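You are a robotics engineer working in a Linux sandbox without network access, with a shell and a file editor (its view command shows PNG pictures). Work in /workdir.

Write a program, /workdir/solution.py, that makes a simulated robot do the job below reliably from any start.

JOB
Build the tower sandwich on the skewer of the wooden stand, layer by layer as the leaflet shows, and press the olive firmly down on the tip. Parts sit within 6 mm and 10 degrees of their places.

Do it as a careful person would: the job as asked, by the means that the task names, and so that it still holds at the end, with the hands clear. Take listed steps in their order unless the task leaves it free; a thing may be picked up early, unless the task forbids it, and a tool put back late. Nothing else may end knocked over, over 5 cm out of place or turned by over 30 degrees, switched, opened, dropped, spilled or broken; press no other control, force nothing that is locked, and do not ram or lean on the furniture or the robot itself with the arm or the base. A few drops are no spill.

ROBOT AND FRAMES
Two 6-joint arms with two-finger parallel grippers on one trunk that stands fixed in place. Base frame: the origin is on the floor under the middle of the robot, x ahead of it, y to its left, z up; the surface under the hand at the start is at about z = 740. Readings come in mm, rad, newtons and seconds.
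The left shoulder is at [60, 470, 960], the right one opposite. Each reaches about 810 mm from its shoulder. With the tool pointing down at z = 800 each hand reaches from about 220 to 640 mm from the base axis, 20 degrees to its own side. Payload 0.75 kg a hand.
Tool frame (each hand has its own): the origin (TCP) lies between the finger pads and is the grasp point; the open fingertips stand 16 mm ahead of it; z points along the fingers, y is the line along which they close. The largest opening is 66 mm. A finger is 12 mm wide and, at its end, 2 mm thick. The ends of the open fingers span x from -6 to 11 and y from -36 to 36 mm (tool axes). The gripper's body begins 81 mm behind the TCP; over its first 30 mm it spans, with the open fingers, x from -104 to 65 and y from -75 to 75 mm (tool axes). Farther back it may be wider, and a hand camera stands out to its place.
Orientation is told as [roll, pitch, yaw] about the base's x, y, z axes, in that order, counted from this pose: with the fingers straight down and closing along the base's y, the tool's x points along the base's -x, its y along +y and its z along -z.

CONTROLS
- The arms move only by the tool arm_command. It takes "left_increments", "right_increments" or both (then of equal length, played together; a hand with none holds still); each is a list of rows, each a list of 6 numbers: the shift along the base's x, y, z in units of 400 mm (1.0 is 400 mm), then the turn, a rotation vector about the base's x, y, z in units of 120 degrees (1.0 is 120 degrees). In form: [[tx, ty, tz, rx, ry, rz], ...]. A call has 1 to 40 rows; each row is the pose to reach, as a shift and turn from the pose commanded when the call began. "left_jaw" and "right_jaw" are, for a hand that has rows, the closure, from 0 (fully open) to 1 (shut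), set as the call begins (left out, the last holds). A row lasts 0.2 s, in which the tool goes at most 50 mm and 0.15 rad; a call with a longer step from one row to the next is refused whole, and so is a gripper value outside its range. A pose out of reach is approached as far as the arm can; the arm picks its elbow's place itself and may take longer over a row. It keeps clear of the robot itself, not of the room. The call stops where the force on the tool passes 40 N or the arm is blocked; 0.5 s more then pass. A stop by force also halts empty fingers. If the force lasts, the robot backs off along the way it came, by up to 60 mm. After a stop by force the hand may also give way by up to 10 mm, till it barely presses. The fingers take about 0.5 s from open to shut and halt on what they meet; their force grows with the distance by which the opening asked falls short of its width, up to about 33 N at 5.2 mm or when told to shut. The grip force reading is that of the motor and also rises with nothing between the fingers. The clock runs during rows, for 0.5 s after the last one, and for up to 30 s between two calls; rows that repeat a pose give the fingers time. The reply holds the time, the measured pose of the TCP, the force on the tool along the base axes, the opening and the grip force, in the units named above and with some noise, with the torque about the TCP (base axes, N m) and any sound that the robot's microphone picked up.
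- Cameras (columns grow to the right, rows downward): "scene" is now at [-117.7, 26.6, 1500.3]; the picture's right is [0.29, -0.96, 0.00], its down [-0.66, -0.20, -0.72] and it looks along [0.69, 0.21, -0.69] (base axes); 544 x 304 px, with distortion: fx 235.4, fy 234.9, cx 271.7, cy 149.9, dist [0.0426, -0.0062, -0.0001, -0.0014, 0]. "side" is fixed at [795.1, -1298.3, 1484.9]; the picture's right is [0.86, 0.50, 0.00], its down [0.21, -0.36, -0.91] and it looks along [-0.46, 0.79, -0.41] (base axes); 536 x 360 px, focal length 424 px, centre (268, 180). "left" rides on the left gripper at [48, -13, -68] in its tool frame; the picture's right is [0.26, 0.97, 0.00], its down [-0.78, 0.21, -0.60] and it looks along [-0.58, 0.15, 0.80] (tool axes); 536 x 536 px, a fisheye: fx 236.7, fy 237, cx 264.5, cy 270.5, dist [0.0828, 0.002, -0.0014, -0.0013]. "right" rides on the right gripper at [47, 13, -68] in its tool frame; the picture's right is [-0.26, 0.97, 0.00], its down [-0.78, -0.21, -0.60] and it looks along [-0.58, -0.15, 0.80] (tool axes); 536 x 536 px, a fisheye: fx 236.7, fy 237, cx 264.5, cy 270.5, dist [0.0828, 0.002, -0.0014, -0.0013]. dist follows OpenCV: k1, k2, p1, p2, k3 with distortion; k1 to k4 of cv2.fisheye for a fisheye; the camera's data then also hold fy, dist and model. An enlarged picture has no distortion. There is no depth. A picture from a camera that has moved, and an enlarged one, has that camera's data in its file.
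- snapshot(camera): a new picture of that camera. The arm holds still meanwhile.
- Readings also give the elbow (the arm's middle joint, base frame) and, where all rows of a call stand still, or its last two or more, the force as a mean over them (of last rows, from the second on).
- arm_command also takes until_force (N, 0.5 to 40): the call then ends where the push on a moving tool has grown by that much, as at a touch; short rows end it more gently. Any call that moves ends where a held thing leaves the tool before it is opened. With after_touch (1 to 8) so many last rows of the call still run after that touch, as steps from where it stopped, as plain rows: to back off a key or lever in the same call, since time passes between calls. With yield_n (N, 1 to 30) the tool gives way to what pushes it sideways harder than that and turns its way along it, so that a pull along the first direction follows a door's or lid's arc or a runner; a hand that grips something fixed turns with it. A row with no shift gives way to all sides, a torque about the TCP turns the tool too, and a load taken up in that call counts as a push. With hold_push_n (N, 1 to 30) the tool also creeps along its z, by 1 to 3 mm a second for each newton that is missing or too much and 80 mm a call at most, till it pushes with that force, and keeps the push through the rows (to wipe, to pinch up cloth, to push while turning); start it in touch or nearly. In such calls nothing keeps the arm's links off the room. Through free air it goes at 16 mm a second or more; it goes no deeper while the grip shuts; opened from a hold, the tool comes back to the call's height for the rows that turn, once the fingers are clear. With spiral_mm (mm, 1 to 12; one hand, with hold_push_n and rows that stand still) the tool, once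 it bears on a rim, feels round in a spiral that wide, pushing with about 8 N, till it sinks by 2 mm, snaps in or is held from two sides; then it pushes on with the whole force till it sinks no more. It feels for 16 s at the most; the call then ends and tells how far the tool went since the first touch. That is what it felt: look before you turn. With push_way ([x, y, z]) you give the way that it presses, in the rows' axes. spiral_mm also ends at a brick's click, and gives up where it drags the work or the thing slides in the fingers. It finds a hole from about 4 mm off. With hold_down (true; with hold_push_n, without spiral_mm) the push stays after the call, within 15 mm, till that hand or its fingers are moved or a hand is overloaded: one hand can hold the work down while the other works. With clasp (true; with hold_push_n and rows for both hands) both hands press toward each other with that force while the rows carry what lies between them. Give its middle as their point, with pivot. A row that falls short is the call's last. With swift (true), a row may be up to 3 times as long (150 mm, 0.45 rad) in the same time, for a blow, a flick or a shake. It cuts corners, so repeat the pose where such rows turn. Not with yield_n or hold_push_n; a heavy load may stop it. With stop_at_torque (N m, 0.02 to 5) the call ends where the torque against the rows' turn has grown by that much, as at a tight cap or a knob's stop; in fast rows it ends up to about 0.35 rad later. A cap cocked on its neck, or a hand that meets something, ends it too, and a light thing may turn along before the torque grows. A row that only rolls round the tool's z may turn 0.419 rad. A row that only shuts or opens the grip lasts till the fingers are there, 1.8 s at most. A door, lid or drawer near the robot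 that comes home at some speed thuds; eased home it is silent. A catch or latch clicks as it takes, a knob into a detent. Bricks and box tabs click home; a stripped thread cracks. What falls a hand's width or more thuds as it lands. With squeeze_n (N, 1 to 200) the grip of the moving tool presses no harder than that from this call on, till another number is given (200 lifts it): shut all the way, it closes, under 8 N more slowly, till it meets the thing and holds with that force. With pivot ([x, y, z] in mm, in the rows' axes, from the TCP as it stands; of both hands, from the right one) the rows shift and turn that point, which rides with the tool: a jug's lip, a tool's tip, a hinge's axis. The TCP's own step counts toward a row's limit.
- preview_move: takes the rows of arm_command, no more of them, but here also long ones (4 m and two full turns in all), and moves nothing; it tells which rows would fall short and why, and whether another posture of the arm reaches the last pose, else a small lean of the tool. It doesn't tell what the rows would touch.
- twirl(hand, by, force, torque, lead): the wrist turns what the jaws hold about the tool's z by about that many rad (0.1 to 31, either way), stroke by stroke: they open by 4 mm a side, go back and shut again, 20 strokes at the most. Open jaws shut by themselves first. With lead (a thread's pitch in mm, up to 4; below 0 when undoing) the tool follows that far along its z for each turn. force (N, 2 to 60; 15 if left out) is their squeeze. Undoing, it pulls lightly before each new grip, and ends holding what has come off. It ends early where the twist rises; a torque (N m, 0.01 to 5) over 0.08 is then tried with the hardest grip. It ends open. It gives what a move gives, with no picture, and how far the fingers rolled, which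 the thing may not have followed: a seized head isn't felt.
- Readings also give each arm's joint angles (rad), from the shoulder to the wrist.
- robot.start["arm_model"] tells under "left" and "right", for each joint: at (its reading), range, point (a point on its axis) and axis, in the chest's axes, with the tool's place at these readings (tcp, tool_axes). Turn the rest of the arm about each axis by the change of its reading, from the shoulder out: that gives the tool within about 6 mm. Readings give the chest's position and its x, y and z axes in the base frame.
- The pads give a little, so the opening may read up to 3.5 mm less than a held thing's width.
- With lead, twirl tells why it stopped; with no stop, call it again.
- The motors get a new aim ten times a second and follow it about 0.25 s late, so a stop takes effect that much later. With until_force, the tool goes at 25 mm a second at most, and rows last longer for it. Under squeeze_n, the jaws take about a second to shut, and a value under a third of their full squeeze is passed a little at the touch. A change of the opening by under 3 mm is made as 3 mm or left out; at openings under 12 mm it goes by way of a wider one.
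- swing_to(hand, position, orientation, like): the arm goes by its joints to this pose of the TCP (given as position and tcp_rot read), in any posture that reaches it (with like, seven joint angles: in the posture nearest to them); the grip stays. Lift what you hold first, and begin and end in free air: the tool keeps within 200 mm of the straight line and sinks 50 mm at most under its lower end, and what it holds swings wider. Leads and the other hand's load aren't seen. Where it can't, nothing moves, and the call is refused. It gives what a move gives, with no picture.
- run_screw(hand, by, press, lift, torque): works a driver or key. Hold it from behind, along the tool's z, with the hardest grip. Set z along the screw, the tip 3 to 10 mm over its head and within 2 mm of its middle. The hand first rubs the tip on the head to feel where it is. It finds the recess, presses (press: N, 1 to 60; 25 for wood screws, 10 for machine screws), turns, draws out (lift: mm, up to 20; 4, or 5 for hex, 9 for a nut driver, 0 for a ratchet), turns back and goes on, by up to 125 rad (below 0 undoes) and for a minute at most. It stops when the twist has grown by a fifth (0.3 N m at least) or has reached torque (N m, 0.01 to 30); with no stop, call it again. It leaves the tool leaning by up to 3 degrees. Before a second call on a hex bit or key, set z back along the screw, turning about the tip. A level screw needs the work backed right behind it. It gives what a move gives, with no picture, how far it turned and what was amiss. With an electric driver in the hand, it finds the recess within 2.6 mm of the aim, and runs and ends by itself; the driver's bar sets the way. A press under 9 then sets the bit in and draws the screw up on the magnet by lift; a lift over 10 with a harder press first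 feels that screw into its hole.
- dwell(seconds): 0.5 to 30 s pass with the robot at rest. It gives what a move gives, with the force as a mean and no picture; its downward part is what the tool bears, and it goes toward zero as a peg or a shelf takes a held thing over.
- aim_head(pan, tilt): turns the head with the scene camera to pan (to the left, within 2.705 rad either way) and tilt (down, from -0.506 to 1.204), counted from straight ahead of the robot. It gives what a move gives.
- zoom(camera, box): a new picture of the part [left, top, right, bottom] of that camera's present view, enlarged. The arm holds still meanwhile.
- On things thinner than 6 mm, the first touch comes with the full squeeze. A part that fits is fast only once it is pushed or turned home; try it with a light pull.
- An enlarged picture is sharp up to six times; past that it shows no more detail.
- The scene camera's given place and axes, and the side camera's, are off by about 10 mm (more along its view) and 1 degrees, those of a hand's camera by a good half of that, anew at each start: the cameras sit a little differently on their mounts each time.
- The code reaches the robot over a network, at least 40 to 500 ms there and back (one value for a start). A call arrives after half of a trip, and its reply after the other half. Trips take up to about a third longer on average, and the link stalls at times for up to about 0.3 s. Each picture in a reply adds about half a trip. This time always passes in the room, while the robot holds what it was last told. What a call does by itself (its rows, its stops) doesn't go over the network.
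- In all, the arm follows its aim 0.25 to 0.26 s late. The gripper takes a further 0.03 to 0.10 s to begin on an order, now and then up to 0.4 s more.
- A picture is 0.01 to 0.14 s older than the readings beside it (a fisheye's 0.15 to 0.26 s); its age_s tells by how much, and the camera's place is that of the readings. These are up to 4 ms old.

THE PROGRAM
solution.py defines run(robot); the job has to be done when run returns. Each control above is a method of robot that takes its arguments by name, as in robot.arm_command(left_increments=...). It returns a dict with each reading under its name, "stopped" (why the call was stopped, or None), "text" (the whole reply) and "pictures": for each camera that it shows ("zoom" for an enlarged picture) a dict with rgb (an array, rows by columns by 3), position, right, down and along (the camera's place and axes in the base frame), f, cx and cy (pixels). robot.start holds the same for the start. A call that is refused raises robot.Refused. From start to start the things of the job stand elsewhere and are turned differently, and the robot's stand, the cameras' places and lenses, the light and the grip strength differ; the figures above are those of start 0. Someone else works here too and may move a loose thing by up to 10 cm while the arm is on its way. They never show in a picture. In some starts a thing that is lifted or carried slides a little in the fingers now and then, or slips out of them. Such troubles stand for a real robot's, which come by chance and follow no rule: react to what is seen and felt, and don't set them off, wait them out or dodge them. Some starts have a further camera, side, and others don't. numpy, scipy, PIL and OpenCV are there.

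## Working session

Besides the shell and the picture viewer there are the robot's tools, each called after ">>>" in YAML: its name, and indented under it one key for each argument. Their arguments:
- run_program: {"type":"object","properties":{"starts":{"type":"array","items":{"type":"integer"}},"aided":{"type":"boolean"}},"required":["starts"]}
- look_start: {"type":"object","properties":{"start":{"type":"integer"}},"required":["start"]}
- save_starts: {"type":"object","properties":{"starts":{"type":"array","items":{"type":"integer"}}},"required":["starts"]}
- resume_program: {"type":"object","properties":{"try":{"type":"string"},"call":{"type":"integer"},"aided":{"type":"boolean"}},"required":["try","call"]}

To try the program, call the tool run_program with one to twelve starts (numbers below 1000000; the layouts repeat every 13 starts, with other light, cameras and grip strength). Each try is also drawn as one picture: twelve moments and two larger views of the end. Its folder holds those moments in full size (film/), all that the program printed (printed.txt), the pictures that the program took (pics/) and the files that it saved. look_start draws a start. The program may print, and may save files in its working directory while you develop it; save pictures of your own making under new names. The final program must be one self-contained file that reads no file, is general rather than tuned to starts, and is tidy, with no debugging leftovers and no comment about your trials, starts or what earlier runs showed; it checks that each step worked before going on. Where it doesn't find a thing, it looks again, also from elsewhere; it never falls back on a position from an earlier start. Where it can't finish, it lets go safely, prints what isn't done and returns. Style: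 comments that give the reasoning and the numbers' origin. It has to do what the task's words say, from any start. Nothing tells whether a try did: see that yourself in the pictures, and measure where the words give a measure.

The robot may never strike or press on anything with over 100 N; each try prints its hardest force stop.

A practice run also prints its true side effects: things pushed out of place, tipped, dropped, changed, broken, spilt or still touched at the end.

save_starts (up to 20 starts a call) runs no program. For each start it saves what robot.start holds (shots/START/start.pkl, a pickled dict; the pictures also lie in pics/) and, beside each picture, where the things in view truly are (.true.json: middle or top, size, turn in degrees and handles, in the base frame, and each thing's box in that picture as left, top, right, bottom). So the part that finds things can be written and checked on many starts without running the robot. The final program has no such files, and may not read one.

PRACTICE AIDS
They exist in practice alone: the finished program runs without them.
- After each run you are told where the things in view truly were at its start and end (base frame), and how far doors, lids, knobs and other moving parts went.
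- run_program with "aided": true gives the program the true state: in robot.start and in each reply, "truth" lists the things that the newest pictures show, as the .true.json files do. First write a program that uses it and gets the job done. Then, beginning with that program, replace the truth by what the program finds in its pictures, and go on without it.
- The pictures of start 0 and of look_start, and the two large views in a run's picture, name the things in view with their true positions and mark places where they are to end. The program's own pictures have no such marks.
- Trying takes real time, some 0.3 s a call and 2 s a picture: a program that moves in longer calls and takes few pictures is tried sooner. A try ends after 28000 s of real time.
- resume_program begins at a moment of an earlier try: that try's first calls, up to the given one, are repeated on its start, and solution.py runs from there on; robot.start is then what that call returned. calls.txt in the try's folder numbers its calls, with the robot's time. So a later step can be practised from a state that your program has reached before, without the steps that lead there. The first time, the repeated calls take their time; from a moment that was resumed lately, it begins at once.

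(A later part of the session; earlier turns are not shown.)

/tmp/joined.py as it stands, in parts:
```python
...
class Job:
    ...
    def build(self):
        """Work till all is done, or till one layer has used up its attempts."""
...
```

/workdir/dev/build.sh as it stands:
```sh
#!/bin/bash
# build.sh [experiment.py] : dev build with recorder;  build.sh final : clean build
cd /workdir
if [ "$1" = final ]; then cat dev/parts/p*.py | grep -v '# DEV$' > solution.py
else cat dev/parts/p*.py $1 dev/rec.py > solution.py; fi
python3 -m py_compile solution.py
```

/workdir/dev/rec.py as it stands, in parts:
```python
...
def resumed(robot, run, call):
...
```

```bash
cd /workdir && cat dev/parts/p0_head.py dev/parts/p9_plan.py dev/exp_shove.py dev/exp_drop.py dev/rec.py dev/load.py dev/sub.py; cat /tmp/v.py
```

```text
"""Build the tower sandwich on the skewer. Lengths are in mm, angles in rad."""

from collections import Counter, namedtuple
from copy import copy
from functools import cache, cached_property, partial

import cv2
import numpy as np
from scipy import ndimage
from scipy.optimize import least_squares, linear_sum_assignment
from scipy.spatial.transform import Rotation

TABLE_Z = 740.0  # given with the job
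BOARD_Z = TABLE_Z + 12  # the cutting board is 12 mm thick
WORK_X, WORK_Y = (180, 880), (-540, 760)  # the part of the table that the hands can reach

# Sizes and colours of the things, measured in the cameras' pictures. A thing is a square with
# rounded corners (round where corner = width / 2) whose upper and lower edges are rounded off
# by `bevel` = (across, along its hole). Colour is hue in degrees, saturation, and brightness
# relative to the board.
Kind = namedtuple("Kind", "name width height corner bevel colour")
LARGE_TOAST = Kind("large toast", 54.3, 12, 6.5, (1.2, 1), (33.5, 0.57, 0.83))
MEDIUM_TOAST = Kind("medium toast", 44.6, 12, 5.5, (1.2, 1), (33.5, 0.57, 0.83))
SMALL_TOAST = Kind("small toast", 33.8, 12, 4, (1.2, 1), (33.5, 0.57, 0.83))
PATTY = Kind("chicken patty", 53.5, 13, 26.75, (6, 2.5), (25, 0.64, 0.66))
CHEDDAR = Kind("cheddar", 44, 9, 3, (0.7, 0.5), (34.5, 0.76, 1.08))
TOMATO = Kind("tomato", 49.5, 9, 24.75, (1, 1), (8.5, 0.74, 0.96))
OMELETTE = Kind("omelette", 48.5, 11, 8, (2, 2), (49, 0.52, 1.06))
SAUSAGE = Kind("sausage", 41.6, 10, 20.8, (1, 1), (10, 0.37, 1.0))
CUCUMBER = Kind("cucumber", 36.6, 9, 18.3, (1, 0.7), (82, 0.25, 1.0))
FRANKFURTER = Kind("frankfurter", 24, 16, 12, (1, 1), (14.5, 0.61, 0.66))
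CHERRY = Kind("cherry tomato", 26, 22, 13, (5, 11), (4, 0.8, 0.75))
OLIVE = Kind("olive", 19.3, 27, 9.65, (3.7, 13.5), (67, 0.59, 0.51))
PLATE = Kind("stand", 150, 16, 75, (3, 2), (26.5, 0.53, 0.62))  # the stand's wooden disc
PLATE_TOP = BOARD_Z + 20
TIP_Z = BOARD_Z + 245

# The leaflet's layers, from the bottom up.
RECIPE = [LARGE_TOAST, PATTY, CHEDDAR, TOMATO, LARGE_TOAST, OMELETTE, SAUSAGE, TOMATO,
          MEDIUM_TOAST, CHEDDAR, SAUSAGE, CUCUMBER, MEDIUM_TOAST, CUCUMBER, SMALL_TOAST,
          FRANKFURTER, SMALL_TOAST, CHERRY, OLIVE]
# The height of each layer's underside. The olive's blind hole takes the tip's last 12.5 mm.
UNDERSIDES = np.cumsum([PLATE_TOP] + [kind.height for kind in RECIPE[:-1]], dtype=float)
UNDERSIDES[-1] = TIP_Z - 12.5


class Trouble(Exception):
    """A step that did not work."""


# ---------------------------------------------------------------- planning

# Setting a piece down and taking it again is worth a skew of 0.2 rad or a gap of only 2 mm.
DETOUR = 6


def cheapest(entries):
    return min(entries, key=lambda entry: entry.cost, default=NO_GRIP)


def sighting_shift(arm, heading):
    """With the piece so far aside, the hand camera sees the tip past it and the fingers."""
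    return turn(2, heading) @ np.array([60, 45 * arm.sign, 0])


def carrying_grips(arms, piece, table):
    """For each arm and lean, the best grip with which a piece can be moved."""
    leans = CARRYING_LEANS + FLAT_LEANS * is_stout(piece.kind)
    return (cheapest(grips_on(arm, piece, lean, table, relay=True)) for lean in leans for arm in arms)


def hemmed_in(arms, table):
    """The pieces that lie on the stand, or that the growing tower would make much harder to grip."""
    yield from filter(table.bears, table.pieces)
    for piece in table.pieces:
        later = table.grown(max(n for n, kind in enumerate(RECIPE) if kind is piece.kind))
        later.pieces = []
        if all(grip.cost > DETOUR for grip in carrying_grips(arms, piece, later)):
            now, then = (cheapest(carrying_grips(arms, piece, t)).cost for t in (table, later))
            if then > min(now + 3, NO_GRIP.cost - 1):
                yield piece


# A way to push a piece aside: the tool's pose behind it, and the shift from there.
Shove = namedtuple("Shove", "cost piece arm tool shift")


def shoves_for(arms, piece, table):
    """Ways to push a piece away from the stand with the shut fingertips. Close behind the disc no
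    finger fits between the two, and no arm is long enough to grip from beyond."""
    away = piece.middle[:2] - table.stand
    if np.linalg.norm(away) > PLATE.width / 2 + piece.kind.width / 2 + 50:
        return
    floor, others = piece.surface[:, 2].min(), table.things(piece)
    ground, skewer = [table.board] + table.tower(), others[-1:]
    # The fingers point at most square to the push, or they would ride up on the piece.
    leans, skews = (grid.ravel() for grid in np.meshgrid(CARRYING_LEANS + FLAT_LEANS[:1],
                                                         np.radians(np.arange(-90, 91, 15))))
    for slant in np.radians(np.arange(-75, 76, 15)):
        heading = np.arctan2(away[1], away[0]) + slant
        ahead = turn(2, heading)[:, 0]
        if clearance(others, piece.surface + 35 * ahead + 2 * UP, 0, table=False) < 1:
            continue
        axes = leaning(heading + skews + np.pi * (leans < 0), leans)
        behind = piece.middle + ahead * (((piece.surface - piece.middle) @ ahead).min() - 10)
        tips = axes @ FINGERTIP.T
        tools = pose(axes, np.c_[behind[:2] - tips.mean(axis=2)[:, :2],
                                 floor + 4 - tips[:, 2].min(axis=1)])
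        down = np.stack([raised(tools, height) for height in (HOVER, 27, 12, 0)], axis=1)
        along = np.stack([pose(position=ahead * length + UP * height) @ tools
                          for length, height in ((15, 0), (30, 0), (45, 0), (45, HOVER))], axis=1)
        for arm in arms:
            costs = (2 * slant ** 2 + skews ** 2
                     + path_costs(arm, down, ground, table.loose() + skewer, 1)
                     + path_costs(arm, along, ground, table.loose(piece) + skewer, 1))
            yield Shove(costs.min(), piece, arm, tools[costs.argmin()], 45 * ahead)


class Planner:
    """Plans the way of a piece onto the skewer, with the tower as it will be at that kind's turn."""

    def __init__(self, arms, table, kind):
        self.arms, self.kind, self.now = arms, kind, table
        self.table = table.grown(RECIPE.index(kind, table.built))

    def release_level(self, hand):
        """Height of the piece's middle when it is let go. The layers turn at the lightest touch, and
        the hand's height is only good to 4 mm, so piece and fingertips stay that far over them.
        The olive needs all the hold that the tip can give it."""
        fingertips, spare = place(hand, FINGERTIP)[:, 2].min(), 1 if self.kind is OLIVE else 4
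        return UNDERSIDES[self.table.built] + spare + max(self.kind.height / 2, 2 - fingertips)

    def threading(self, arm, hand):
        """Cost and heading of the best way down the skewer, for a hand placed so on the piece."""
        table, kind = self.table, self.kind
        headings = np.radians(np.arange(-180, 180, 2.0))
        if is_square(kind):  # the leaflet shows the squares' sides in line
            askew = (headings - table.grain + np.pi / 4) % (np.pi / 2) - np.pi / 4
            in_line = np.abs(askew) < 0.07  # 4 of the 10 degrees that are allowed
            headings, handicaps = headings[in_line], (askew[in_line] / 0.03) ** 2
        else:
            headings, handicaps = headings[::2], 0
        levels = np.linspace(TIP_Z + 22 + kind.height / 2, self.release_level(hand), 10)
        paths = pose(turn(2, headings[:, None] + 0 * levels), np.c_[[table.stand] * 10, levels]) @ hand
        aside = pose(paths[:, 0, :3, :3], paths[:, 0, :3, 3] + sighting_shift(arm, headings))
        paths = np.concatenate([aside[:, None], paths, paths[:, -1:] @ pose(position=-45 * UP)], axis=1)
        ground, things = [table.board] + table.tower(), table.loose() + [post(*table.stand, 2.5, TIP_Z)]
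        costs = handicaps + path_costs(arm, paths, ground, things, opening_for(kind))
        return costs.min(), headings[np.argmin(costs)]

    @cached_property
    def ways(self):
        """The arms and leans with which the piece can be threaded, and their costs."""
        costs = {(arm, lean): self.threading(arm, hand_on(self.kind, lean))[0]
                 for arm in self.arms for lean in THREADING_LEANS + FLAT_LEANS * is_stout(self.kind)}
        return {way: cost for way, cost in costs.items() if cost < np.inf}

    def staging(self, arm, hand, without=None):
        """Cost and pose of the best free spot on the board on which this hand can set the piece
        down level, and from which it can then be threaded."""
        kind, board, things = self.kind, self.table.board, self.table.things(without)
        ranked = sorted(self.ways, key=lambda way: -self.ways[way] - 4 * abs(way[1] - BEST_LEAN))
        takers = dict(ranked)  # each arm with its best lean
        xs, ys = np.arange(-board.half_x, board.half_x, 25) + board.x, np.arange(-300, 500, 25)
        spots = np.stack(np.meshgrid(xs, ys, [BOARD_Z + kind.height / 2]), -1).reshape(-1, 3)
        room = np.minimum(sideways(things, spots).min(axis=1), -sideways([board], spots)[:, 0] + 10)
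        room -= 0.7 * kind.width
        headings = np.arange(36) * np.pi / 18
        # A square can be taken again by any of its sides, a round piece anyhow.
        alike = 9 if is_square(kind) else 1
        best = (np.inf, None)
        near = np.linalg.norm(spots[:, :2] - [400, self.table.stand[1]], axis=1)
        for index in [i for i in np.argsort(near - 6 * np.minimum(room, 25)) if room[i] > 6][:60]:
            frames = pose(turn(2, headings), spots[index])
            costs = reach_costs(arm, kind, frames @ hand, [board], things)
            if costs.min() < best[0]:
                taking = np.min([reach_costs(taker, kind, frames @ hand_on(kind, lean), [board], things)
                                 for taker, lean in takers.items()] + [np.full(36, 100)], axis=0)
                costs += np.tile(taking.reshape(-1, alike).min(axis=0), 36 // alike)
                costs += max(25 - room[index], 0) / 10
                if costs.min() < best[0]:
                    best = (costs.min(), frames[np.argmin(costs)])
            if best[0] < 0.5:
                break
        return best

    def direct(self, pieces):
        """The best grip with which one of these pieces can be taken straight to the skewer. One that
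        lies on its side is rather stood up first, as it may come to sit askew in the fingers."""
        return cheapest(grip._replace(cost=grip.cost + cost + 3 * DETOUR * (piece.tilt > 1))
                        for (arm, lean), cost in self.ways.items()
                        for piece in pieces for grip in grips_on(arm, piece, lean, self.now))

    def relay(self, pieces, best=NO_GRIP):
        """The best grip with which one of them can be moved to a better spot, if it beats `best`."""
        grips = [grip for piece in pieces for grip in carrying_grips(self.arms, piece, self.now)]
        for grip in sorted(grips, key=lambda grip: grip.cost):
            if grip.cost + DETOUR < best.cost:
                cost = self.staging(grip.arm, hand_on(self.kind, grip.lean), grip.piece)[0]
                best = cheapest([best, grip._replace(cost=grip.cost + DETOUR + cost)])
        return best


def run(robot):
    job = resumed(robot, "036_start404", 666)
    job.prepare = lambda *a: None
    print(job.build())


# ---- experiment: let pieces fall on purpose, to practise the recovery
_follow = Arm.follow
_rng = np.random.default_rng()
_count = Counter()
def _dropping(self, path, rest=3, opening=None, **options):
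    k = self.held and self.held.kind
    if k and opening is None and len(path) > 1 and not _count[k.name] and _count["all"] < 9:
        mid = (self.tool @ self.held.frame)[:3, 3]
        far = len(path) > 8
        if np.linalg.norm(mid[:2] - JOB.table.stand) > 8 and _rng.random() < (0.12 if not far else 0.3) * (2.5 if is_stout(k) else 1):
            _count[k.name] += 1; _count["all"] += 1
            cut = int(len(path) * _rng.uniform(0.3, 1.0))
            _follow(self, list(path)[:max(cut, 1)], 0)
            note("DROP", k.name, (self.tool @ self.held.frame)[:3, 3])
            _follow(self, [], 2, min(self.reading("width") + 12, 66)); _follow(self, [], 5, 0)
            return "stopped: dropped on purpose"
    return _follow(self, path, rest, opening, **options)
Arm.follow = _dropping
_init = Job.__init__
def _keep(self, robot):
    global JOB
    _init(self, robot); JOB = self
Job.__init__ = _keep


# ---- DEV recorder
import pickle, traceback, time, os
np.set_printoptions(precision=2, suppress=True, linewidth=200)
class Rec:
    def __init__(s, robot):
        s._r = robot; s.start = robot.start; s.Refused = robot.Refused; s.log = []; s.t = Counter(); s.states = []; s.base = 0
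    def __getattr__(s, name):
        def f(**kw):
            t = time.time(); r = getattr(s._r, name)(**kw); s.t[name] += time.time() - t
            c = {k: v for k, v in r.items()}
            if c.get("pictures"):
                c["pictures"] = {k: dict(v, rgb=cv2.imencode(".png", v["rgb"])[1]) for k, v in c["pictures"].items()}
            with open("rec.stream", "ab") as out: pickle.dump((name, kw, c), out)
            s.log.append(0)
            if r.get("stopped"): note("  [%s stopped: %s]" % (name, r["stopped"]))
            for k in r:
                if "out of reach" in k: note("  [short: %s]" % str(r[k])[:150])
            for l in r["text"].split("\n"):
                if "sound" in l or "hear" in l: note("  [%s]" % l)
            return r
        return f
def snap(job):
    t = job.table
    REC.states.append(dict(call=len(REC.log) + REC.base, scene=job.scene_error, arms=[(a.errors, a.lead, a.held and (a.held.kind.name, a.held.frame)) for a in job.arms],
        stand=t.stand, grain=t.grain, board=tuple(t.board), leaflet=[tuple(b) for b in t.leaflet], layers=t.built, pieces=[(p.kind.name, p.frame) for p in t.pieces], view=t.view and getattr(t.view, "call", None)))
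    dump_state()
def dump_state():
    pickle.dump(dict(start=REC.start, states=REC.states, base=REC.base), open("state.pkl", "wb"))
def restore(job, st):
    kinds = {k.name: k for k in RECIPE}; t = job.table
    job.scene_error = st["scene"]
    for a, (e, l, h) in zip(job.arms, st["arms"]): a.errors, a.lead, a.held = e if len(e) > 17 else np.r_[e[:10], 0, 0, e[10], 0, 0, e[11:]], l, h and Piece(kinds[h[0]], h[1])
    t.stand, t.grain, t.board, t.leaflet = st["stand"], st["grain"], Box(*st["board"]), [Box(*b) for b in st["leaflet"]]
    t.built = st["layers"]; t.pieces = [Piece(kinds[n], f) for n, f in st["pieces"]]
def read_rec(run):
    if os.path.exists("/workdir/runs/%s/rec.pkl" % run): return pickle.load(open("/workdir/runs/%s/rec.pkl" % run, "rb"))
    d = pickle.load(open("/workdir/runs/%s/state.pkl" % run, "rb")); d["log"] = []
    with open("/workdir/runs/%s/rec.stream" % run, "rb") as f:
        while True:
            try: d["log"].append(pickle.load(f))
            except Exception: return d
def resumed(robot, run, call):
    d = pickle.load(open("/workdir/runs/%s/state.pkl" % run, "rb")); now = robot.start
    robot.start = d["start"]; robot.base = call; job = Job(robot); job.link.readings = now
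    st = [s for s in d["states"] if s["call"] <= call][-1]; restore(job, st)
    if st.get("view"):
        r = read_rec(st["view"][0]); i = st["view"][1] - r["base"] - 1
        ps = [Picture(dict(v, rgb=cv2.imdecode(v["rgb"], 1)), job.link.tints["scene"]) for l in r["log"][i:i + 7] for v in l[2]["pictures"].values()]
        m = job.table.view = stitch(ps[0], ps[1:]); m.frame = nudged(m.given, job.scene_error); m.call = st["view"]
    return job
_run = run
def run(robot):
    global REC
    REC = r = Rec(robot); t = time.time(); dump_state()
    try: _run(r)
    except Exception: traceback.print_exc(file=__import__("sys").stdout)
    finally:
        dump_state()
        print("real %.0f s" % (time.time() - t), {k: round(v) for k, v in r.t.items()}, "cpu %.0f" % time.process_time(), "MB", __import__("resource").getrusage(0).ru_maxrss // 1024)
def note(*a):
    with open("log.txt", "a") as f: print("%4d" % (len(REC.log) + REC.base), *a, file=f)
def stamp(m): m.call = (os.path.basename(os.getcwd()), len(REC.log) + REC.base - 6)
def trace(): note(traceback.format_exc().strip().split("\n")[-1], "<", " ".join("%s:%d" % (f.name, f.lineno) for f in traceback.extract_tb(__import__("sys").exc_info()[2])[1:]))
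def heading_of(frame): return np.arctan2(frame[1, 0], frame[0, 0])
import glob,pickle,sys,json,os,time
_src=''.join(open(f).read() for f in sorted(glob.glob('/workdir/dev/parts/p*.py')))
open('/tmp/joined.py','w').write(_src)
exec(compile(_src,'/tmp/joined.py','exec'))
np.set_printoptions(precision=2,suppress=True,linewidth=220)
def save(img,name='m'): cv2.imwrite(f'/workdir/dev/out/{name}.png',np.clip(img,0,255).astype(np.uint8)[...,::-1] if img.ndim==3 else np.clip(img,0,255).astype(np.uint8))
def truth(s):
    seen={}
    for f in glob.glob(f'/workdir/shots/{s%13}/pics/*.true.json'):
        for t in json.load(open(f))['things']: seen[(t['name'],tuple(t['centre']))]=t
    return list(seen.values())
class Replay:
    """serves the recorded replies in order"""
    class Refused(Exception): pass
    def __init__(s,run):
        d=read_rec(run); s.start=d['start']; s.log=d['log']; s.i=0; s.base=d.get('base',0)
    def reply(s,i):
        r=dict(s.log[i][2])
        if r.get('pictures'): r['pictures']={k:dict(v,rgb=cv2.imdecode(v['rgb'],1)) for k,v in r['pictures'].items()}
        return r
    def __getattr__(s,name):
        def f(**kw):
            if s.i>=len(s.log): raise EOFError
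            assert s.log[s.i][0]==name,(s.i,s.log[s.i][0],name)
            s.i+=1; return s.reply(s.i-1)
        return f
_r=open('/workdir/dev/rec.py').read(); exec(_r[_r.index('def restore'):_r.index('def resumed')])
def snap(job): pass
def stamp(m): pass
def trace(): import traceback; traceback.print_exc()
def offline(run,call,recal=True):
    """job in the state saved at or before a call; .pic(i) gives the calibrated picture of call i, .mosaic(i) the overview that starts at call i"""
    rp=Replay(run); job=Job(rp); job.rp=rp; st=pickle.load(open(f'/workdir/runs/{run}/state.pkl','rb'))['states']
    restore(job,([s for s in st if s['call']<=call] or st[:1])[-1])
    if recal and os.path.exists(f'/workdir/runs/{run}/recal.pkl'):
        es,job.scene_error=pickle.load(open(f'/workdir/runs/{run}/recal.pkl','rb'))
        for a,e in zip(job.arms,es): a.errors=e
    def at(i):
        j=i-1-rp.base
        while j>=0 and rp.log[j][0] in('zoom','snapshot'): j-=1
        job.link.readings=rp.reply(j) if j>=0 else rp.start
    def pic(i):
        at(i); cam=rp.log[i-1-rp.base][1]['camera']; P=Picture(list(rp.reply(i-1-rp.base)['pictures'].values())[0],job.link.tints[cam])
        if cam!='scene': arm=job.arms[cam=='right']; P.angles=arm.angles; arm.relocate(P)
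        return P
    def mosaic(i):
        m=stitch(pic(i),[pic(i+k) for k in range(1,7)]); m.frame=nudged(m.given,job.scene_error); return m
    job.at,job.pic,job.mosaic=at,pic,mosaic
    v=([s for s in st if s['call']<=call] or st[:1])[-1].get('view')
    if v: job.table.view=mosaic(v[1]) if v[0]==run else offline(v[0],0).mosaic(v[1]); job.table.view.frame=nudged(job.table.view.given,job.scene_error)
    at(call)
    return job
def sheet(ims,cols,size,name='m'):
    ims=[cv2.resize(np.asarray(i,np.float32),(size,size),interpolation=cv2.INTER_AREA) for i in ims]
    ims+=[ims[0]*0]*(-len(ims)%cols)
    save(np.vstack([np.hstack(ims[i:i+cols]) for i in range(0,len(ims),cols)]),name)
def poly(im,px,c): cv2.polylines(im,[(px*16).astype(np.int32)],True,c,1,cv2.LINE_8,4)
def note(*a): print(*a)
NAMES={'large toast square':LARGE_TOAST,'medium toast square':MEDIUM_TOAST,'small toast square':SMALL_TOAST,'chicken patty':PATTY,'cheddar square':CHEDDAR,'tomato round':TOMATO,'omelette square':OMELETTE,'sausage round':SAUSAGE,'cucumber round':CUCUMBER}
def from_truth(s):
    class R: start=pickle.load(open(f'/workdir/shots/{s}/start.pkl','rb')); Refused=Exception
    job=Job(R)
    for t in truth(s):
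        if 'stand' in t['name']: job.table.stand=np.array(t['centre'][:2]); job.table.grain=np.radians(t['yaw'])
        elif t['name'] in NAMES: job.table.pieces.append(Piece(NAMES[t['name']],upright(*t['centre'],np.radians(t['yaw']))))
    job.table.board=Box(457,90,0,159,438,0,BOARD_Z)
    return job

def heading_of(frame): return np.arctan2(frame[1, 0], frame[0, 0])
import glob
def sub(p,a,b):
    p=(glob.glob('/workdir/dev/parts/'+p+'*.py') or ['/workdir/dev/'+p])[0]; s=open(p).read(); assert s.count(a)==1,(p,a,s.count(a)); open(p,'w').write(s.replace(a,b))
def between(p,a,b,new):
    p=(glob.glob('/workdir/dev/parts/'+p+'*.py') or ['/workdir/dev/'+p])[0]; s=open(p).read(); assert s.count(a)==1,(p,a,s.count(a)); i=s.index(a); j=s.index(b,i) if b else len(s); open(p,'w').write(s[:i]+new+s[j:])
exec(open('/workdir/dev/load.py').read())
for run,c,looks in (('042_start703',217,[219]),('042_start705',206,[]),('042_start706',963,[])):
    job=offline(run,c-3); T=job.table; T.awaited='706' in run
    T.read(job.mosaic(c-6))
    print(run,T.built,T.perched)
    for p in T.pieces:
        if T.bears(p):
            print(p,p.axis)
            print([ (m.arm.side,m.cost,type(m).__name__) for m in (job.way_to_move([p]),job.way_to_move([p])) if m.arm])
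            for i in looks:
                P=job.pic(i); T.pieces.remove(p); o=outline_of(P,p,12); f,mis=explain(p.kind,[o],T.supports()); print(f[:3,3],f[:3,2],mis)
                im=P.rgb.copy(); poly(im,cv2.convexHull(P.project(Piece(p.kind,f).surface).astype(np.float32))[:,0],(0,255,0))
                for q in P.project(o.eye+np.c_[o.points,np.full(len(o.points),o.range)]@o.axes.T): cv2.circle(im,tuple(q.astype(int)),2,(0,0,255),-1)
                save(im)
```

```bash
cd /workdir && cat dev/parts/p3_shapes.py dev/parts/p7_grips.py
```

```text
# ---------------------------------------------------------------- finding things

def is_square(kind):
    return kind.corner < kind.width / 2


def is_stout(kind):
    """Whether a thing can also lie on its side."""
    return kind.height > 0.6 * kind.width


def chamfer_of(kind):
    """Depth of the chamfer at the ends of a thing's hole."""
    return 0 if kind is CHERRY else 1.2


@cache
def vertices(kind):
    """Points on a thing's convex surface, in its own frame; its hole runs along z."""
    steps = 5 if is_square(kind) else 12
    arc = np.concatenate([np.linspace(0, np.pi / 2, steps) + i * np.pi / 2 for i in range(4)])
    middles = np.repeat([[1, 1], [-1, 1], [-1, -1], [1, -1]], steps, axis=0)
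    rings = []
    # Cherry tomato and olive are ellipsoids whose ends are cut off.
    slopes = np.linspace(0, 0.9, 6) if kind in (CHERRY, OLIVE) else np.linspace(0, np.pi / 2, 3)
    for slope in slopes:
        inset = kind.bevel[0] * (1 - np.cos(slope)) / (1 - np.cos(slopes[-1]))
        level = kind.height / 2 - kind.bevel[1] * (1 - np.sin(slope) / np.sin(slopes[-1]))
        ring = (middles * (kind.width / 2 - kind.corner)
                + np.c_[np.cos(arc), np.sin(arc)] * (kind.corner - inset))
        rings += [np.c_[ring, np.full(len(ring), side * level)] for side in (-1, 1)]
    return np.vstack(rings)


class Blob:
    """A connected patch of colour in a picture."""

    def __init__(self, picture, window, mask):
        self.picture, self.window, self.mask = picture, window, mask
        self.corner = np.array([window[1].start, window[0].start])
        self.area = mask.sum()
        self.middle = np.array(ndimage.center_of_mass(mask))[::-1] + self.corner
        self.depth = ndimage.distance_transform_edt(np.pad(mask, 1))[1:-1, 1:-1]
        inner = picture.rgb[window][self.depth > 0.3 * self.depth.max()]
        self.hsv = cv2.cvtColor(np.median(inner, axis=0)[None, None], cv2.COLOR_RGB2HSV)[0, 0]

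    def colour_cost(self, kind, white=None):
        """Squared distance from a kind's colour, in units of the cameras' spread."""
        hue, saturation, brightness = kind.colour
        cost = (((self.hsv[0] - hue + 180) % 360 - 180) / (3 + 0.1 * hue)) ** 2
        cost += ((self.hsv[1] - saturation) / 0.09) ** 2
        return cost + ((np.log(self.hsv[2] / white / brightness) / 0.2) ** 2 if white else 0)

    @cached_property
    def hole(self):
        """Pixel of the middle of the dark hole, or None. Side walls and toast's stripes are dark
        too, but only the hole is bright all round: it is a pit that could be filled with light."""
        value = self.picture.smooth[self.window].max(axis=2)
        filled, before = np.where(self.depth > 0.2 * self.depth.max() + 1, value.max(), value), None
        while not np.array_equal(filled, before):
            filled, before = np.maximum(cv2.erode(filled, np.ones((3, 3))), value), filled
        pit = 1 - (value + 1) / (filled + 1)
        if pit.max() < 0.3:
            return None
        weight = np.clip(pit / pit.max() - 0.2, 0, 0.4)
        parts = ndimage.label(weight > 0)[0]
        weight *= parts == parts.ravel()[pit.argmax()]
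        return np.array(ndimage.center_of_mass(weight))[::-1] + self.corner

    @cached_property
    def rim(self):
        """Pixels of the outline, each moved to the steepest change of colour across it."""
        contours = cv2.findContours(np.pad(self.mask, 1).astype(np.uint8), cv2.RETR_EXTERNAL,
                                    cv2.CHAIN_APPROX_NONE)[0]
        line = max(contours, key=len)[:, 0] - 1.0 + self.corner
        line = ndimage.gaussian_filter1d(line, 1.5, axis=0, mode="wrap")
        along = np.roll(line, -2, axis=0) - np.roll(line, 2, axis=0)
        pick = slice(None, None, len(line) // 150 + 1)
        line, normal = line[pick], unit(along[pick, ::-1] * [-1, 1] + 1e-9)
        reach = np.linspace(-1, 1, 21) * max(3.5, np.sqrt(self.area) / 35)
        profile = self.picture.sample(line[:, None] + normal[:, None] * reach[:, None],
                                      self.picture.smooth)
        slope = np.linalg.norm(profile[:, 2:] - profile[:, :-2], axis=2)
        weight = np.maximum(slope - 0.7 * slope.max(axis=1, keepdims=True), 0) + 1e-9
        line = line + normal * (weight @ reach[1:-1] / weight.sum(axis=1))[:, None]
        sharp = slope.max(axis=1) > 6  # the rim of a reflection is no edge
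        return line[sharp & self.picture.shows(line, 5)]


def find_blobs(picture, mask=None, least=60):
    labels = ndimage.label(ndimage.binary_fill_holes(picture.vivid if mask is None else mask))[0]
    patches = [(window, labels[window] == number + 1)
               for number, window in enumerate(ndimage.find_objects(labels))]
    return [Blob(picture, window, patch) for window, patch in patches if patch.sum() >= least]


def silhouette(picture, points):
    """Mask of what a convex body covers in a picture."""
    mask = np.zeros(picture.rgb.shape[:2], np.uint8)
    cv2.fillConvexPoly(mask, cv2.convexHull(picture.project(points).round().astype(np.int32)), 1)
    return mask > 0


def outside_hull(points, corners):
    """Signed distance of 2-D points from the convex hull of some corners."""
    hull = corners[cv2.convexHull(corners.astype(np.float32), returnPoints=False)[:, 0]]
    edges = np.roll(hull, -1, axis=0) - hull
    lengths = np.linalg.norm(edges, axis=1)
    real = lengths > 1e-3
    normals = edges[real, ::-1] * [1, -1] / lengths[real, None]
    return (points @ normals.T - np.sum(normals * hull[real], axis=1)).max(axis=1)


def mouth_of(kind, frame, eye):
    """Where the hole looks dark: at the foot of the nearer chamfer."""
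    facing = np.sign((eye - frame[:3, 3]) @ frame[:3, 2])
    return frame[:3, 3] + frame[:3, 2] * facing * (kind.height / 2 - chamfer_of(kind))


class Outline:
    """A blob's rim and hole, as rays against which a thing's pose is measured."""

    def __init__(self, blob, near, with_hole=True):
        picture = blob.picture
        self.eye = picture.frame[:3, 3]
        self.range = np.linalg.norm(near - self.eye)
        ahead = (near - self.eye) / self.range
        across = unit(np.cross(ahead, np.eye(3)[np.argmin(np.abs(ahead))]))
        self.axes = np.array([across, np.cross(ahead, across), ahead]).T
        self.points = self.flatten(picture.rays(blob.rim))
        self.hole = None if blob.hole is None else self.flatten(picture.rays(blob.hole))[0]
        # An edge is good to half a pixel, and no thing is shaped truer than to 0.3 mm.
        self.noise = np.hypot(0.5 * self.range / picture.focal[0], 0.3)
        # Neighbouring rim points err alike, so a whole rim counts as 30 measurements.
        self.weights = np.r_[np.full(len(self.points), 30 / len(self.points)), [3 * with_hole] * 2]

    def flatten(self, directions):
        local = directions @ self.axes
        return local[:, :2] * (self.range / np.maximum(local[:, 2:], 1e-3))

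    def misses(self, kind, frame):
        """How far each rim point lies outside the silhouette, and the hole off its place,
        in units of their noise."""
        rim = outside_hull(self.points, self.flatten(place(frame, vertices(kind)) - self.eye))
        if kind in (OLIVE, PLATE):  # they have no hole on top
            hole = np.zeros(2)
        elif self.hole is None:  # it should show within about 50 degrees of its axis
            hole = np.full(2, 20 * max(abs(frame[:3, 2] @ self.axes[:, 2]) - 0.65, 0))
        else:
            hole = (self.hole - self.flatten(mouth_of(kind, frame, self.eye)[None] - self.eye)[0])
            hole = hole / (0.5 + self.noise)
        return np.r_[rim / self.noise, hole]


def fit_pose(kind, prior, outlines, spread, contacts=lambda frame: np.zeros(3)):
    """The pose whose silhouettes fit best, and the misfit (0: perfect, over 1: poor).

    `spread` is how far each of the six parts of the pose may be from `prior`;
    `contacts` gives three misses of a pose against what the thing rests on.
    """
    spread = np.array(spread, float)
    weights = np.concatenate([outline.weights for outline in outlines])

    def misses(step):
        frame = nudged(prior, step)
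        return np.concatenate([o.misses(kind, frame) for o in outlines] + [contacts(frame)])

    step, probe = np.zeros(6), np.array([0.05] * 3 + [0.002] * 3)
    for scale in (12, 8, 5, 3, 2, 2, 1.5, 1.5, 1.5, 1.5):  # outliers count less and less
        miss = misses(step)
        slopes = np.array([misses(step + change) - miss for change in np.diag(probe)]).T / probe
        trust = np.r_[weights / (1 + (miss[:-3] / scale) ** 2) ** (1 if scale > 2 else 2), 1, 1, 1]
        stiffness = slopes.T @ (slopes * trust[:, None]) + np.diag(spread ** -2)
        damping = np.diag([0.02] * 3 + [20] * 3)
        step = step - np.linalg.solve(stiffness + damping,
                                      slopes.T @ (trust * miss) + step / spread ** 2)
    return nudged(prior, step), np.average(np.log1p(misses(step)[:-3] ** 2), weights=weights)


class Piece:
    """A thing of a known kind and its pose; z of the pose runs along the hole."""

    def __init__(self, kind, frame, blob=None):
        self.kind, self.frame, self.blob = kind, frame, blob

    @property
    def middle(self):
        return self.frame[:3, 3]

    @property
    def axis(self):
        return self.frame[:3, 2]

    @property
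    def tilt(self):
        return np.arccos(min(abs(self.axis[2]), 1))

    @property
    def surface(self):
        return place(self.frame, vertices(self.kind))
    def __str__(self): return "%s at (%.0f, %.0f, %.0f)" % (self.kind.name, *self.middle)  # DEV


# A way to rest: on which box, how tilted and toward which headings, and leaning on which other box.
Attitude = namedtuple("Attitude", "handicap floor tilt headings prop")


def attitudes(kind, supports, on_level):
    """The ways a thing can rest on the supports, with its middle on a line of sight."""
    ways = []
    for floor in supports:
        spot = on_level(floor.top + kind.height / 2)
        props = [box for box in supports if box.top > floor.top + 3]
        outside = sideways([floor] + props, spot)
        if outside[0] > 8 or np.any(outside[1:] < -8):
            continue
        handicap = 0.2 * (floor.top > BOARD_Z)
        ways.append(Attitude(handicap, floor, 0, [0], None))
        if is_stout(kind):  # seen aslant, an upright olive has the outline of one that lies
            ways.append(Attitude(handicap + (0.5 if kind is OLIVE else 0.1), floor, np.pi / 2,
                                 np.arange(8) * np.pi / 8, None))
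        for prop, apart in zip(props, outside[1:]):
            if apart < 0.7 * kind.width + 8:
                slope = sideways([prop], spot + np.eye(3)[:2])[:, 0] - apart
                ways += [Attitude(handicap + 0.1, floor, tilt, [np.arctan2(slope[1], slope[0])], prop)
                         for tilt in (0.4, 0.8)]
    return ways


def contacts_of(kind, way, frame):
    """How far a pose is from standing on its floor, and from having its prop's edge in the plane
    of its underside, in units of what is allowed: 0.1 mm, 0.5 mm and 0.02 rad."""
    middle, axis = frame[:3, 3], frame[:3, 2]
    afloat = place(frame, vertices(kind))[:, 2].min() - way.floor.top
    if not way.prop:
        return np.array([afloat / 0.1, 0, 0])
    outward, along, _ = turn(2, way.headings[0]).T
    edge = middle - sideways([way.prop], middle)[0] * outward + (way.prop.top - middle[2]) * UP
    askew = axis @ along / (0.2 if way.prop.corner else 0.02)  # on a round edge it can roll
    return np.array([afloat / 0.1, ((middle - edge) @ axis - kind.height / 2) / 0.5, askew])


def unrest(kind, frame, way, supports):
    """By how many mm a pose hangs beside its floor, reaches into a support, or misses its prop."""
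    surface = place(frame, vertices(kind))
    sunk = np.minimum(-sideways(supports, surface), np.array(supports)[:, 6] - surface[:, 2:]).max()
    return max(sideways([way.floor], frame[:3, 3])[0], sunk, abs(contacts_of(kind, way, frame)[1]) / 2)


def explain(kind, outlines, supports):
    """The likeliest resting pose of a thing of this kind with these outlines, and its misfit."""
    eye, ahead = outlines[0].eye, outlines[0].axes[:, 2]

    def on_level(height):
        return eye + ahead * (height - eye[2]) / ahead[2]

    found = [(np.inf, None)]
    for way in attitudes(kind, supports, on_level):
        starts, ground = [], way.floor.top
        for heading in way.headings:
            for spin in np.arange(6) * np.pi / 12 if is_square(kind) else [0]:
                rotation = turn(2, heading) @ turn(1, way.tilt) @ turn(2, spin)
                starts.append(pose(rotation, on_level(ground - (vertices(kind) @ rotation[2]).min())))
        start = min(starts, key=lambda frame: np.abs(outlines[0].misses(kind, frame)[:-2]).mean())
        sway = 0.3 if way.prop else 0.001
        frame, misfit = fit_pose(kind, start, outlines, [30, 30, 10, sway, sway, 1],
                                 partial(contacts_of, kind, way))
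        misfit += way.handicap + 0.15 * max(unrest(kind, frame, way, supports) - 2, 0)
        found.append((misfit, frame))
    misfit, frame = min(found, key=lambda entry: entry[0])
    return frame, misfit


def identify(blobs, wanted, white, supports):
    """Share the wanted kinds out among the blobs by colour, size and shape."""
    worst = 45
    costs, pieces = np.full((len(blobs), len(wanted)), worst, float), {}
    for row, blob in enumerate(blobs):
        if len(blob.rim) < 15:
            continue
        outline = Outline(blob, blob.picture.on_level(blob.middle, BOARD_Z + 2)[0])
        size = np.ptp(outline.points, axis=0).max()
        for kind in dict.fromkeys(wanted):
            cost = blob.colour_cost(kind, white)
            if cost < 25 and 0.7 < size / max(kind.width, kind.height) < 1.7:
                frame, misfit = explain(kind, [outline], supports)
                pieces[row, kind] = Piece(kind, frame, blob)
                costs[row, [other == kind for other in wanted]] = min(cost + 12 * misfit, worst)
    return [pieces[row, wanted[column]] for row, column in zip(*linear_sum_assignment(costs))
            if costs[row, column] < worst]


def part_from(picture, patch, apart):
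    """Cut a piece out of a patch of colour in which it has merged with what it lies on or by.
    `apart` is each pixel's distance in mm from where it is expected, below zero within."""
    labels = np.select([~patch, apart > 0, apart > -5],
                       [cv2.GC_BGD, cv2.GC_PR_BGD, cv2.GC_PR_FGD], cv2.GC_FGD)
    labels = cv2.grabCut(np.uint8(picture.smooth[::2, ::2].clip(0, 255)), np.uint8(labels[::2, ::2]),
                         None, None, None, 4, cv2.GC_INIT_WITH_MASK)[0]
    kept = np.float32((labels == cv2.GC_FGD) | (labels == cv2.GC_PR_FGD))
    return ndimage.binary_opening(cv2.resize(kept, patch.shape[::-1]) > 0.5, np.ones((7, 7)))


def outline_of(picture, piece, leeway):
    """A piece's outline in a close picture, within `leeway` mm of where it is expected."""
    scale = picture.focal[0] / np.linalg.norm(piece.middle - picture.frame[:3, 3])
    expected = silhouette(picture, piece.surface)
    outside, inside = map(ndimage.distance_transform_edt, (~expected, expected))
    apart = (outside - inside) / scale

    def best_blob(mask):
        blobs = [blob for blob in find_blobs(picture, mask, expected.sum() / 4) if len(blob.rim) > 20]
        if not blobs:
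            raise Trouble(f"the {piece.kind.name} isn't where it should be")
        return max(blobs, key=lambda blob: expected[blob.window][blob.mask].sum())

    # Glossy sides mirror the board, and are then pale but bright.
    pale = (picture.tinge > 0.5) & (picture.smooth.max(axis=2) > 0.6 * picture.white)
    pale = ndimage.binary_opening(pale, np.ones((7, 7)))
    alike = picture.hue_apart(piece.kind.colour[0]) < 14 + 0.5 * piece.kind.colour[0]
    patch = ndimage.binary_fill_holes((picture.vivid | pale) & alike & (apart < leeway))
    blob = best_blob(patch)
    if np.mean(apart[blob.window][blob.mask] > leeway - 2) > 0.005:
        note("  merged")  # DEV
        blob = best_blob(part_from(picture, patch, apart))
    ray = picture.rays(blob.middle)[0]
    # From straight above one sees through the hole of a flat piece, so it needn't be dark.
    return Outline(blob, picture.frame[:3, 3] + ray * picture.focal[0] / scale, is_stout(piece.kind))


# ---------------------------------------------------------------- choosing a grip

PINCH = np.array([2.7, 0, 10])  # the point between the pads at which a piece's middle is held
FINGERTIP = np.array([[-2.2, 0, 15.7], [7.7, 0, 15.7]])  # the corners of a finger's end
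# A lean is the angle between the fingers and a piece's hole; below zero, the hand camera is on the
# upper side. At -0.7 rad it looks down the hole and passes the skewer by 10 mm, while the block on
# the hand's back is still 19 mm over the board.
BEST_LEAN = -0.7
THREADING_LEANS = (BEST_LEAN, -0.75, -0.66, -0.55, -0.35, -0.87)
FLAT_LEANS = (-1.0, -1.17)  # for the stout pieces at the top, which may be lying on their sides
# At the end of the arm's reach, only a narrow range of leans and headings will do.
CARRYING_LEANS = (-0.7, -0.55, -0.8, -0.3, 0, 0.3, 0.6, 0.7, 0.76, 0.82, 0.9, 1.0, 1.17)
HOVER = 45  # the hand looks at a piece from this far over the pose in which it grips it

# A way to grip: `frame` is the piece's pose, turned about its hole to face the hand. On a relay
# the piece is only moved to a better spot. From a cost of 100 on, it can't be done.
Grip = namedtuple("Grip", "cost piece arm lean frame relay", defaults=[None] * 4 + [False])
NO_GRIP = Grip(100)


def hand_on(kind, lean):
    """Tool pose in a piece's frame. The fingertips end 2 mm short of the piece's underside,
    so that they touch neither the board nor the layer below."""
    rotation = leaning(0, lean)
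    depth = -((FINGERTIP - PINCH) @ rotation[2]).min()
    return pose(rotation, max(0, depth + 2 - kind.height / 2) * UP - rotation @ PINCH)


def opening_for(kind):
    return min(kind.width + 14, WIDEST)


def raised(tool, height):
    """The pose (or stack) lifted as steeply as the open fingers can pass a piece's sides."""
    closing = tool[..., :3, 1]
    return pose(tool[..., :3, :3], tool[..., :3, 3] + height * unit(UP - closing * closing[..., 2:]))


def path_costs(arm, paths, ground, things, opening):
    """Cost of each of some paths (poses along the second axis); infinite if it can't be run.

    The fingertips are meant to come near the `ground`, but should keep off the `things`.
    """
    angles = arm.angles_for(paths)
    slack = arm.slack(angles).min(axis=1)
    costs = np.where(slack > 0, 2 * np.maximum(1 - slack / 0.3, 0) ** 2, np.inf)
    for mishap in arm.mishaps:  # from another side, glare and background are different
        near = np.linalg.norm(paths[..., :3, 3] - mishap[:3, 3], axis=-1) < 60
        alike = np.linalg.norm(paths[..., :3, :3] - mishap[:3, :3], axis=(-2, -1)) < 0.8
        costs += 2 * np.any(near & alike, axis=1)
    usable = np.flatnonzero(slack > 0)
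    if len(usable):
        room = arm.clearance(things, angles[usable], opening, table=False).min(axis=1)
        free = (room > 2) & (arm.clearance(ground + BODY, angles[usable], opening).min(axis=1) > 1.2)
        costs[usable] += np.where(free, 5 * np.maximum(1 - room / 12, 0) ** 2, np.inf)
    return costs


def reach_costs(arm, kind, tools, ground, things):
    """Cost of coming down to each of some tool poses with the fingers open."""
    paths = np.stack([raised(tools, height) for height in (0, 12, 27, HOVER)], axis=1)
    return path_costs(arm, paths, ground, things, opening_for(kind))


def grips_on(arm, piece, lean, table, relay=False):
    """The ways in which an arm can grip a piece where it lies."""
    if is_square(piece.kind):  # by two sides; closing, the jaws turn it by what they are askew
        turns = [(side * np.pi / 2 + skew, 60 * skew ** 2)
                 for side in range(4) for skew in (0, -0.1, 0.1, -0.2, 0.2, -0.3, 0.3)]
    else:
        turns = [(heading, 0) for heading in np.radians(np.arange(0, 360, 4))]
    ends = [(piece.frame, 0)]
    if piece.tilt > 1 and piece.kind is not OLIVE:  # on its side, either end may come up
        ends.append((piece.frame @ pose(turn(0, np.pi)), 0))
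    if piece.tilt > 1 and is_stout(piece.kind) and relay:  # at worst, it is moved as it lies
        ends.append((pose(position=piece.middle), 10))
    frames = np.array([end @ pose(turn(2, heading)) for end, _ in ends for heading, _ in turns])
    handicaps = np.array([first + second for _, first in ends for _, second in turns])
    # With the jaws closing aslant, one finger would push the piece along the board.
    handicaps = handicaps + 10 * frames[:, 2, 1] ** 2
    things = table.things(piece)
    beneath = [box for box in things if box.top < piece.surface[:, 2].max() - 3
               and clearance([box], piece.surface, 0, table=False) < 4]
    costs = handicaps + 4 * abs(lean - BEST_LEAN) + reach_costs(
        arm, piece.kind, frames @ hand_on(piece.kind, lean), [table.board] + beneath,
        [box for box in things if box not in beneath])
    return [Grip(cost, piece, arm, lean, frame, relay)
            for cost, frame in zip(costs, frames) if cost < np.inf]
```

View /workdir/dev/out/m.png

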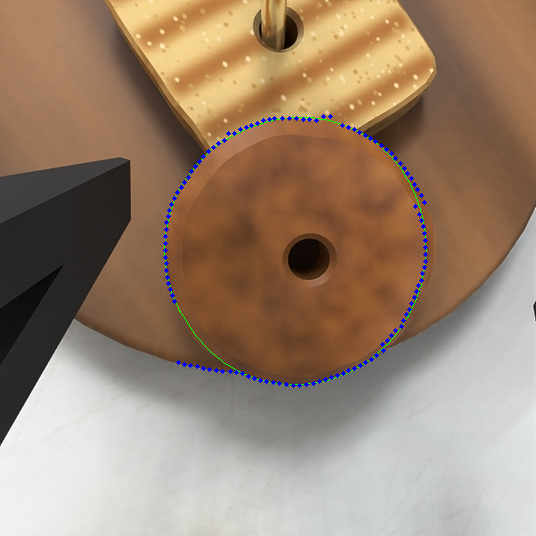

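```bash
cd /workdir && cat > dev/exp_res.py <<'E'


def run(robot):
    job = resumed(robot, "042_start703", 209)
    job.prepare = lambda *a: None
    add = job.add_layer
    def limited():
        if job.table.built >= 3: raise KeyboardInterrupt
        add()
    job.add_layer = limited
    try: print(job.build())
    except KeyboardInterrupt: print("enough")
E
dev/build.sh dev/exp_res.py
```

```text
(no output)
```

>>> resume_program:
  try: "042_start703"
  call: 209

```text
start 703: the program ran to its end; ended at 867 s after 206 calls; force stops 0; side effects: none; picture: runs/043_start703/film.png
truly, at the start (base frame, mm): wooden skewer stand middle [384.0, 118.0, 874.0], turned -81.0 degrees; large toast square middle [672.0, 383.0, 746.0], turned 153.0 degrees; chicken patty middle [573.0, 295.0, 758.0], turned 19.0 degrees; cheddar square middle [377.0, -94.0, 756.0], turned 174.0 degrees; tomato round middle [588.0, -286.0, 756.0], turned 63.0 degrees; large toast square middle [582.0, 508.0, 758.0], turned -30.0 degrees; omelette square middle [465.0, 245.0, 757.0], turned -91.0 degrees; sausage round middle [497.0, -244.0, 757.0], turned 85.0 degrees; tomato round middle [541.0, -163.0, 756.0], turned -103.0 degrees; medium toast square middle [449.0, 336.0, 758.0], turned -108.0 degrees; cheddar square middle [575.0, 133.0, 756.0], turned -136.0 degrees; sausage round middle [429.0, -257.0, 757.0], turned 173.0 degrees; cucumber round middle [335.0, -239.0, 756.0], turned -141.0 degrees; medium toast square middle [445.0, 519.0, 758.0], turned 51.0 degrees; cucumber round middle [335.0, -166.0, 756.0], turned 122.0 degrees; small toast square middle [296.0, 421.0, 757.0], turned -126.0 degrees
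truly, at the end (base frame, mm): wooden skewer stand middle [384.0, 118.0, 874.0], turned -81.0 degrees; large toast square middle [373.0, 250.0, 758.0], turned 10.0 degrees; chicken patty middle [400.0, 165.0, 786.0], turned -28.0 degrees; cheddar square middle [377.0, -94.0, 756.0], turned 174.0 degrees; tomato round middle [588.0, -286.0, 756.0], turned 63.0 degrees; large toast square middle [383.0, 119.0, 778.0], turned -82.0 degrees; omelette square middle [465.0, 245.0, 757.0], turned -91.0 degrees; sausage round middle [497.0, -244.0, 757.0], turned 85.0 degrees; tomato round middle [541.0, -163.0, 756.0], turned -103.0 degrees; medium toast square middle [449.0, 336.0, 758.0], turned -108.0 degrees; cheddar square middle [575.0, 133.0, 756.0], turned -136.0 degrees; sausage round middle [429.0, -257.0, 757.0], turned 173.0 degrees; cucumber round middle [335.0, -239.0, 756.0], turned -141.0 degrees; medium toast square middle [445.0, 519.0, 758.0], turned 51.0 degrees; cucumber round middle [335.0, -166.0, 756.0], turned 122.0 degrees; small toast square middle [296.0, 421.0, 757.0], turned -126.0 degrees
Layer 1: the large toast doesn't lie as it seemed to.
Layer 1: the chicken patty isn't where it should be.
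Layer 1: the chicken patty isn't where it should be.
Layer 1: the chicken patty doesn't lie as it seemed to.
Layer 1: the chicken patty doesn't lie as it seemed to.
Layer 1: the chicken patty doesn't lie as it seemed to.
Layer 1: the chicken patty doesn't lie as it seemed to.
False
real 321 s {'arm_command': 186, 'snapshot': 23, 'zoom': 49} cpu 62 MB 414
```

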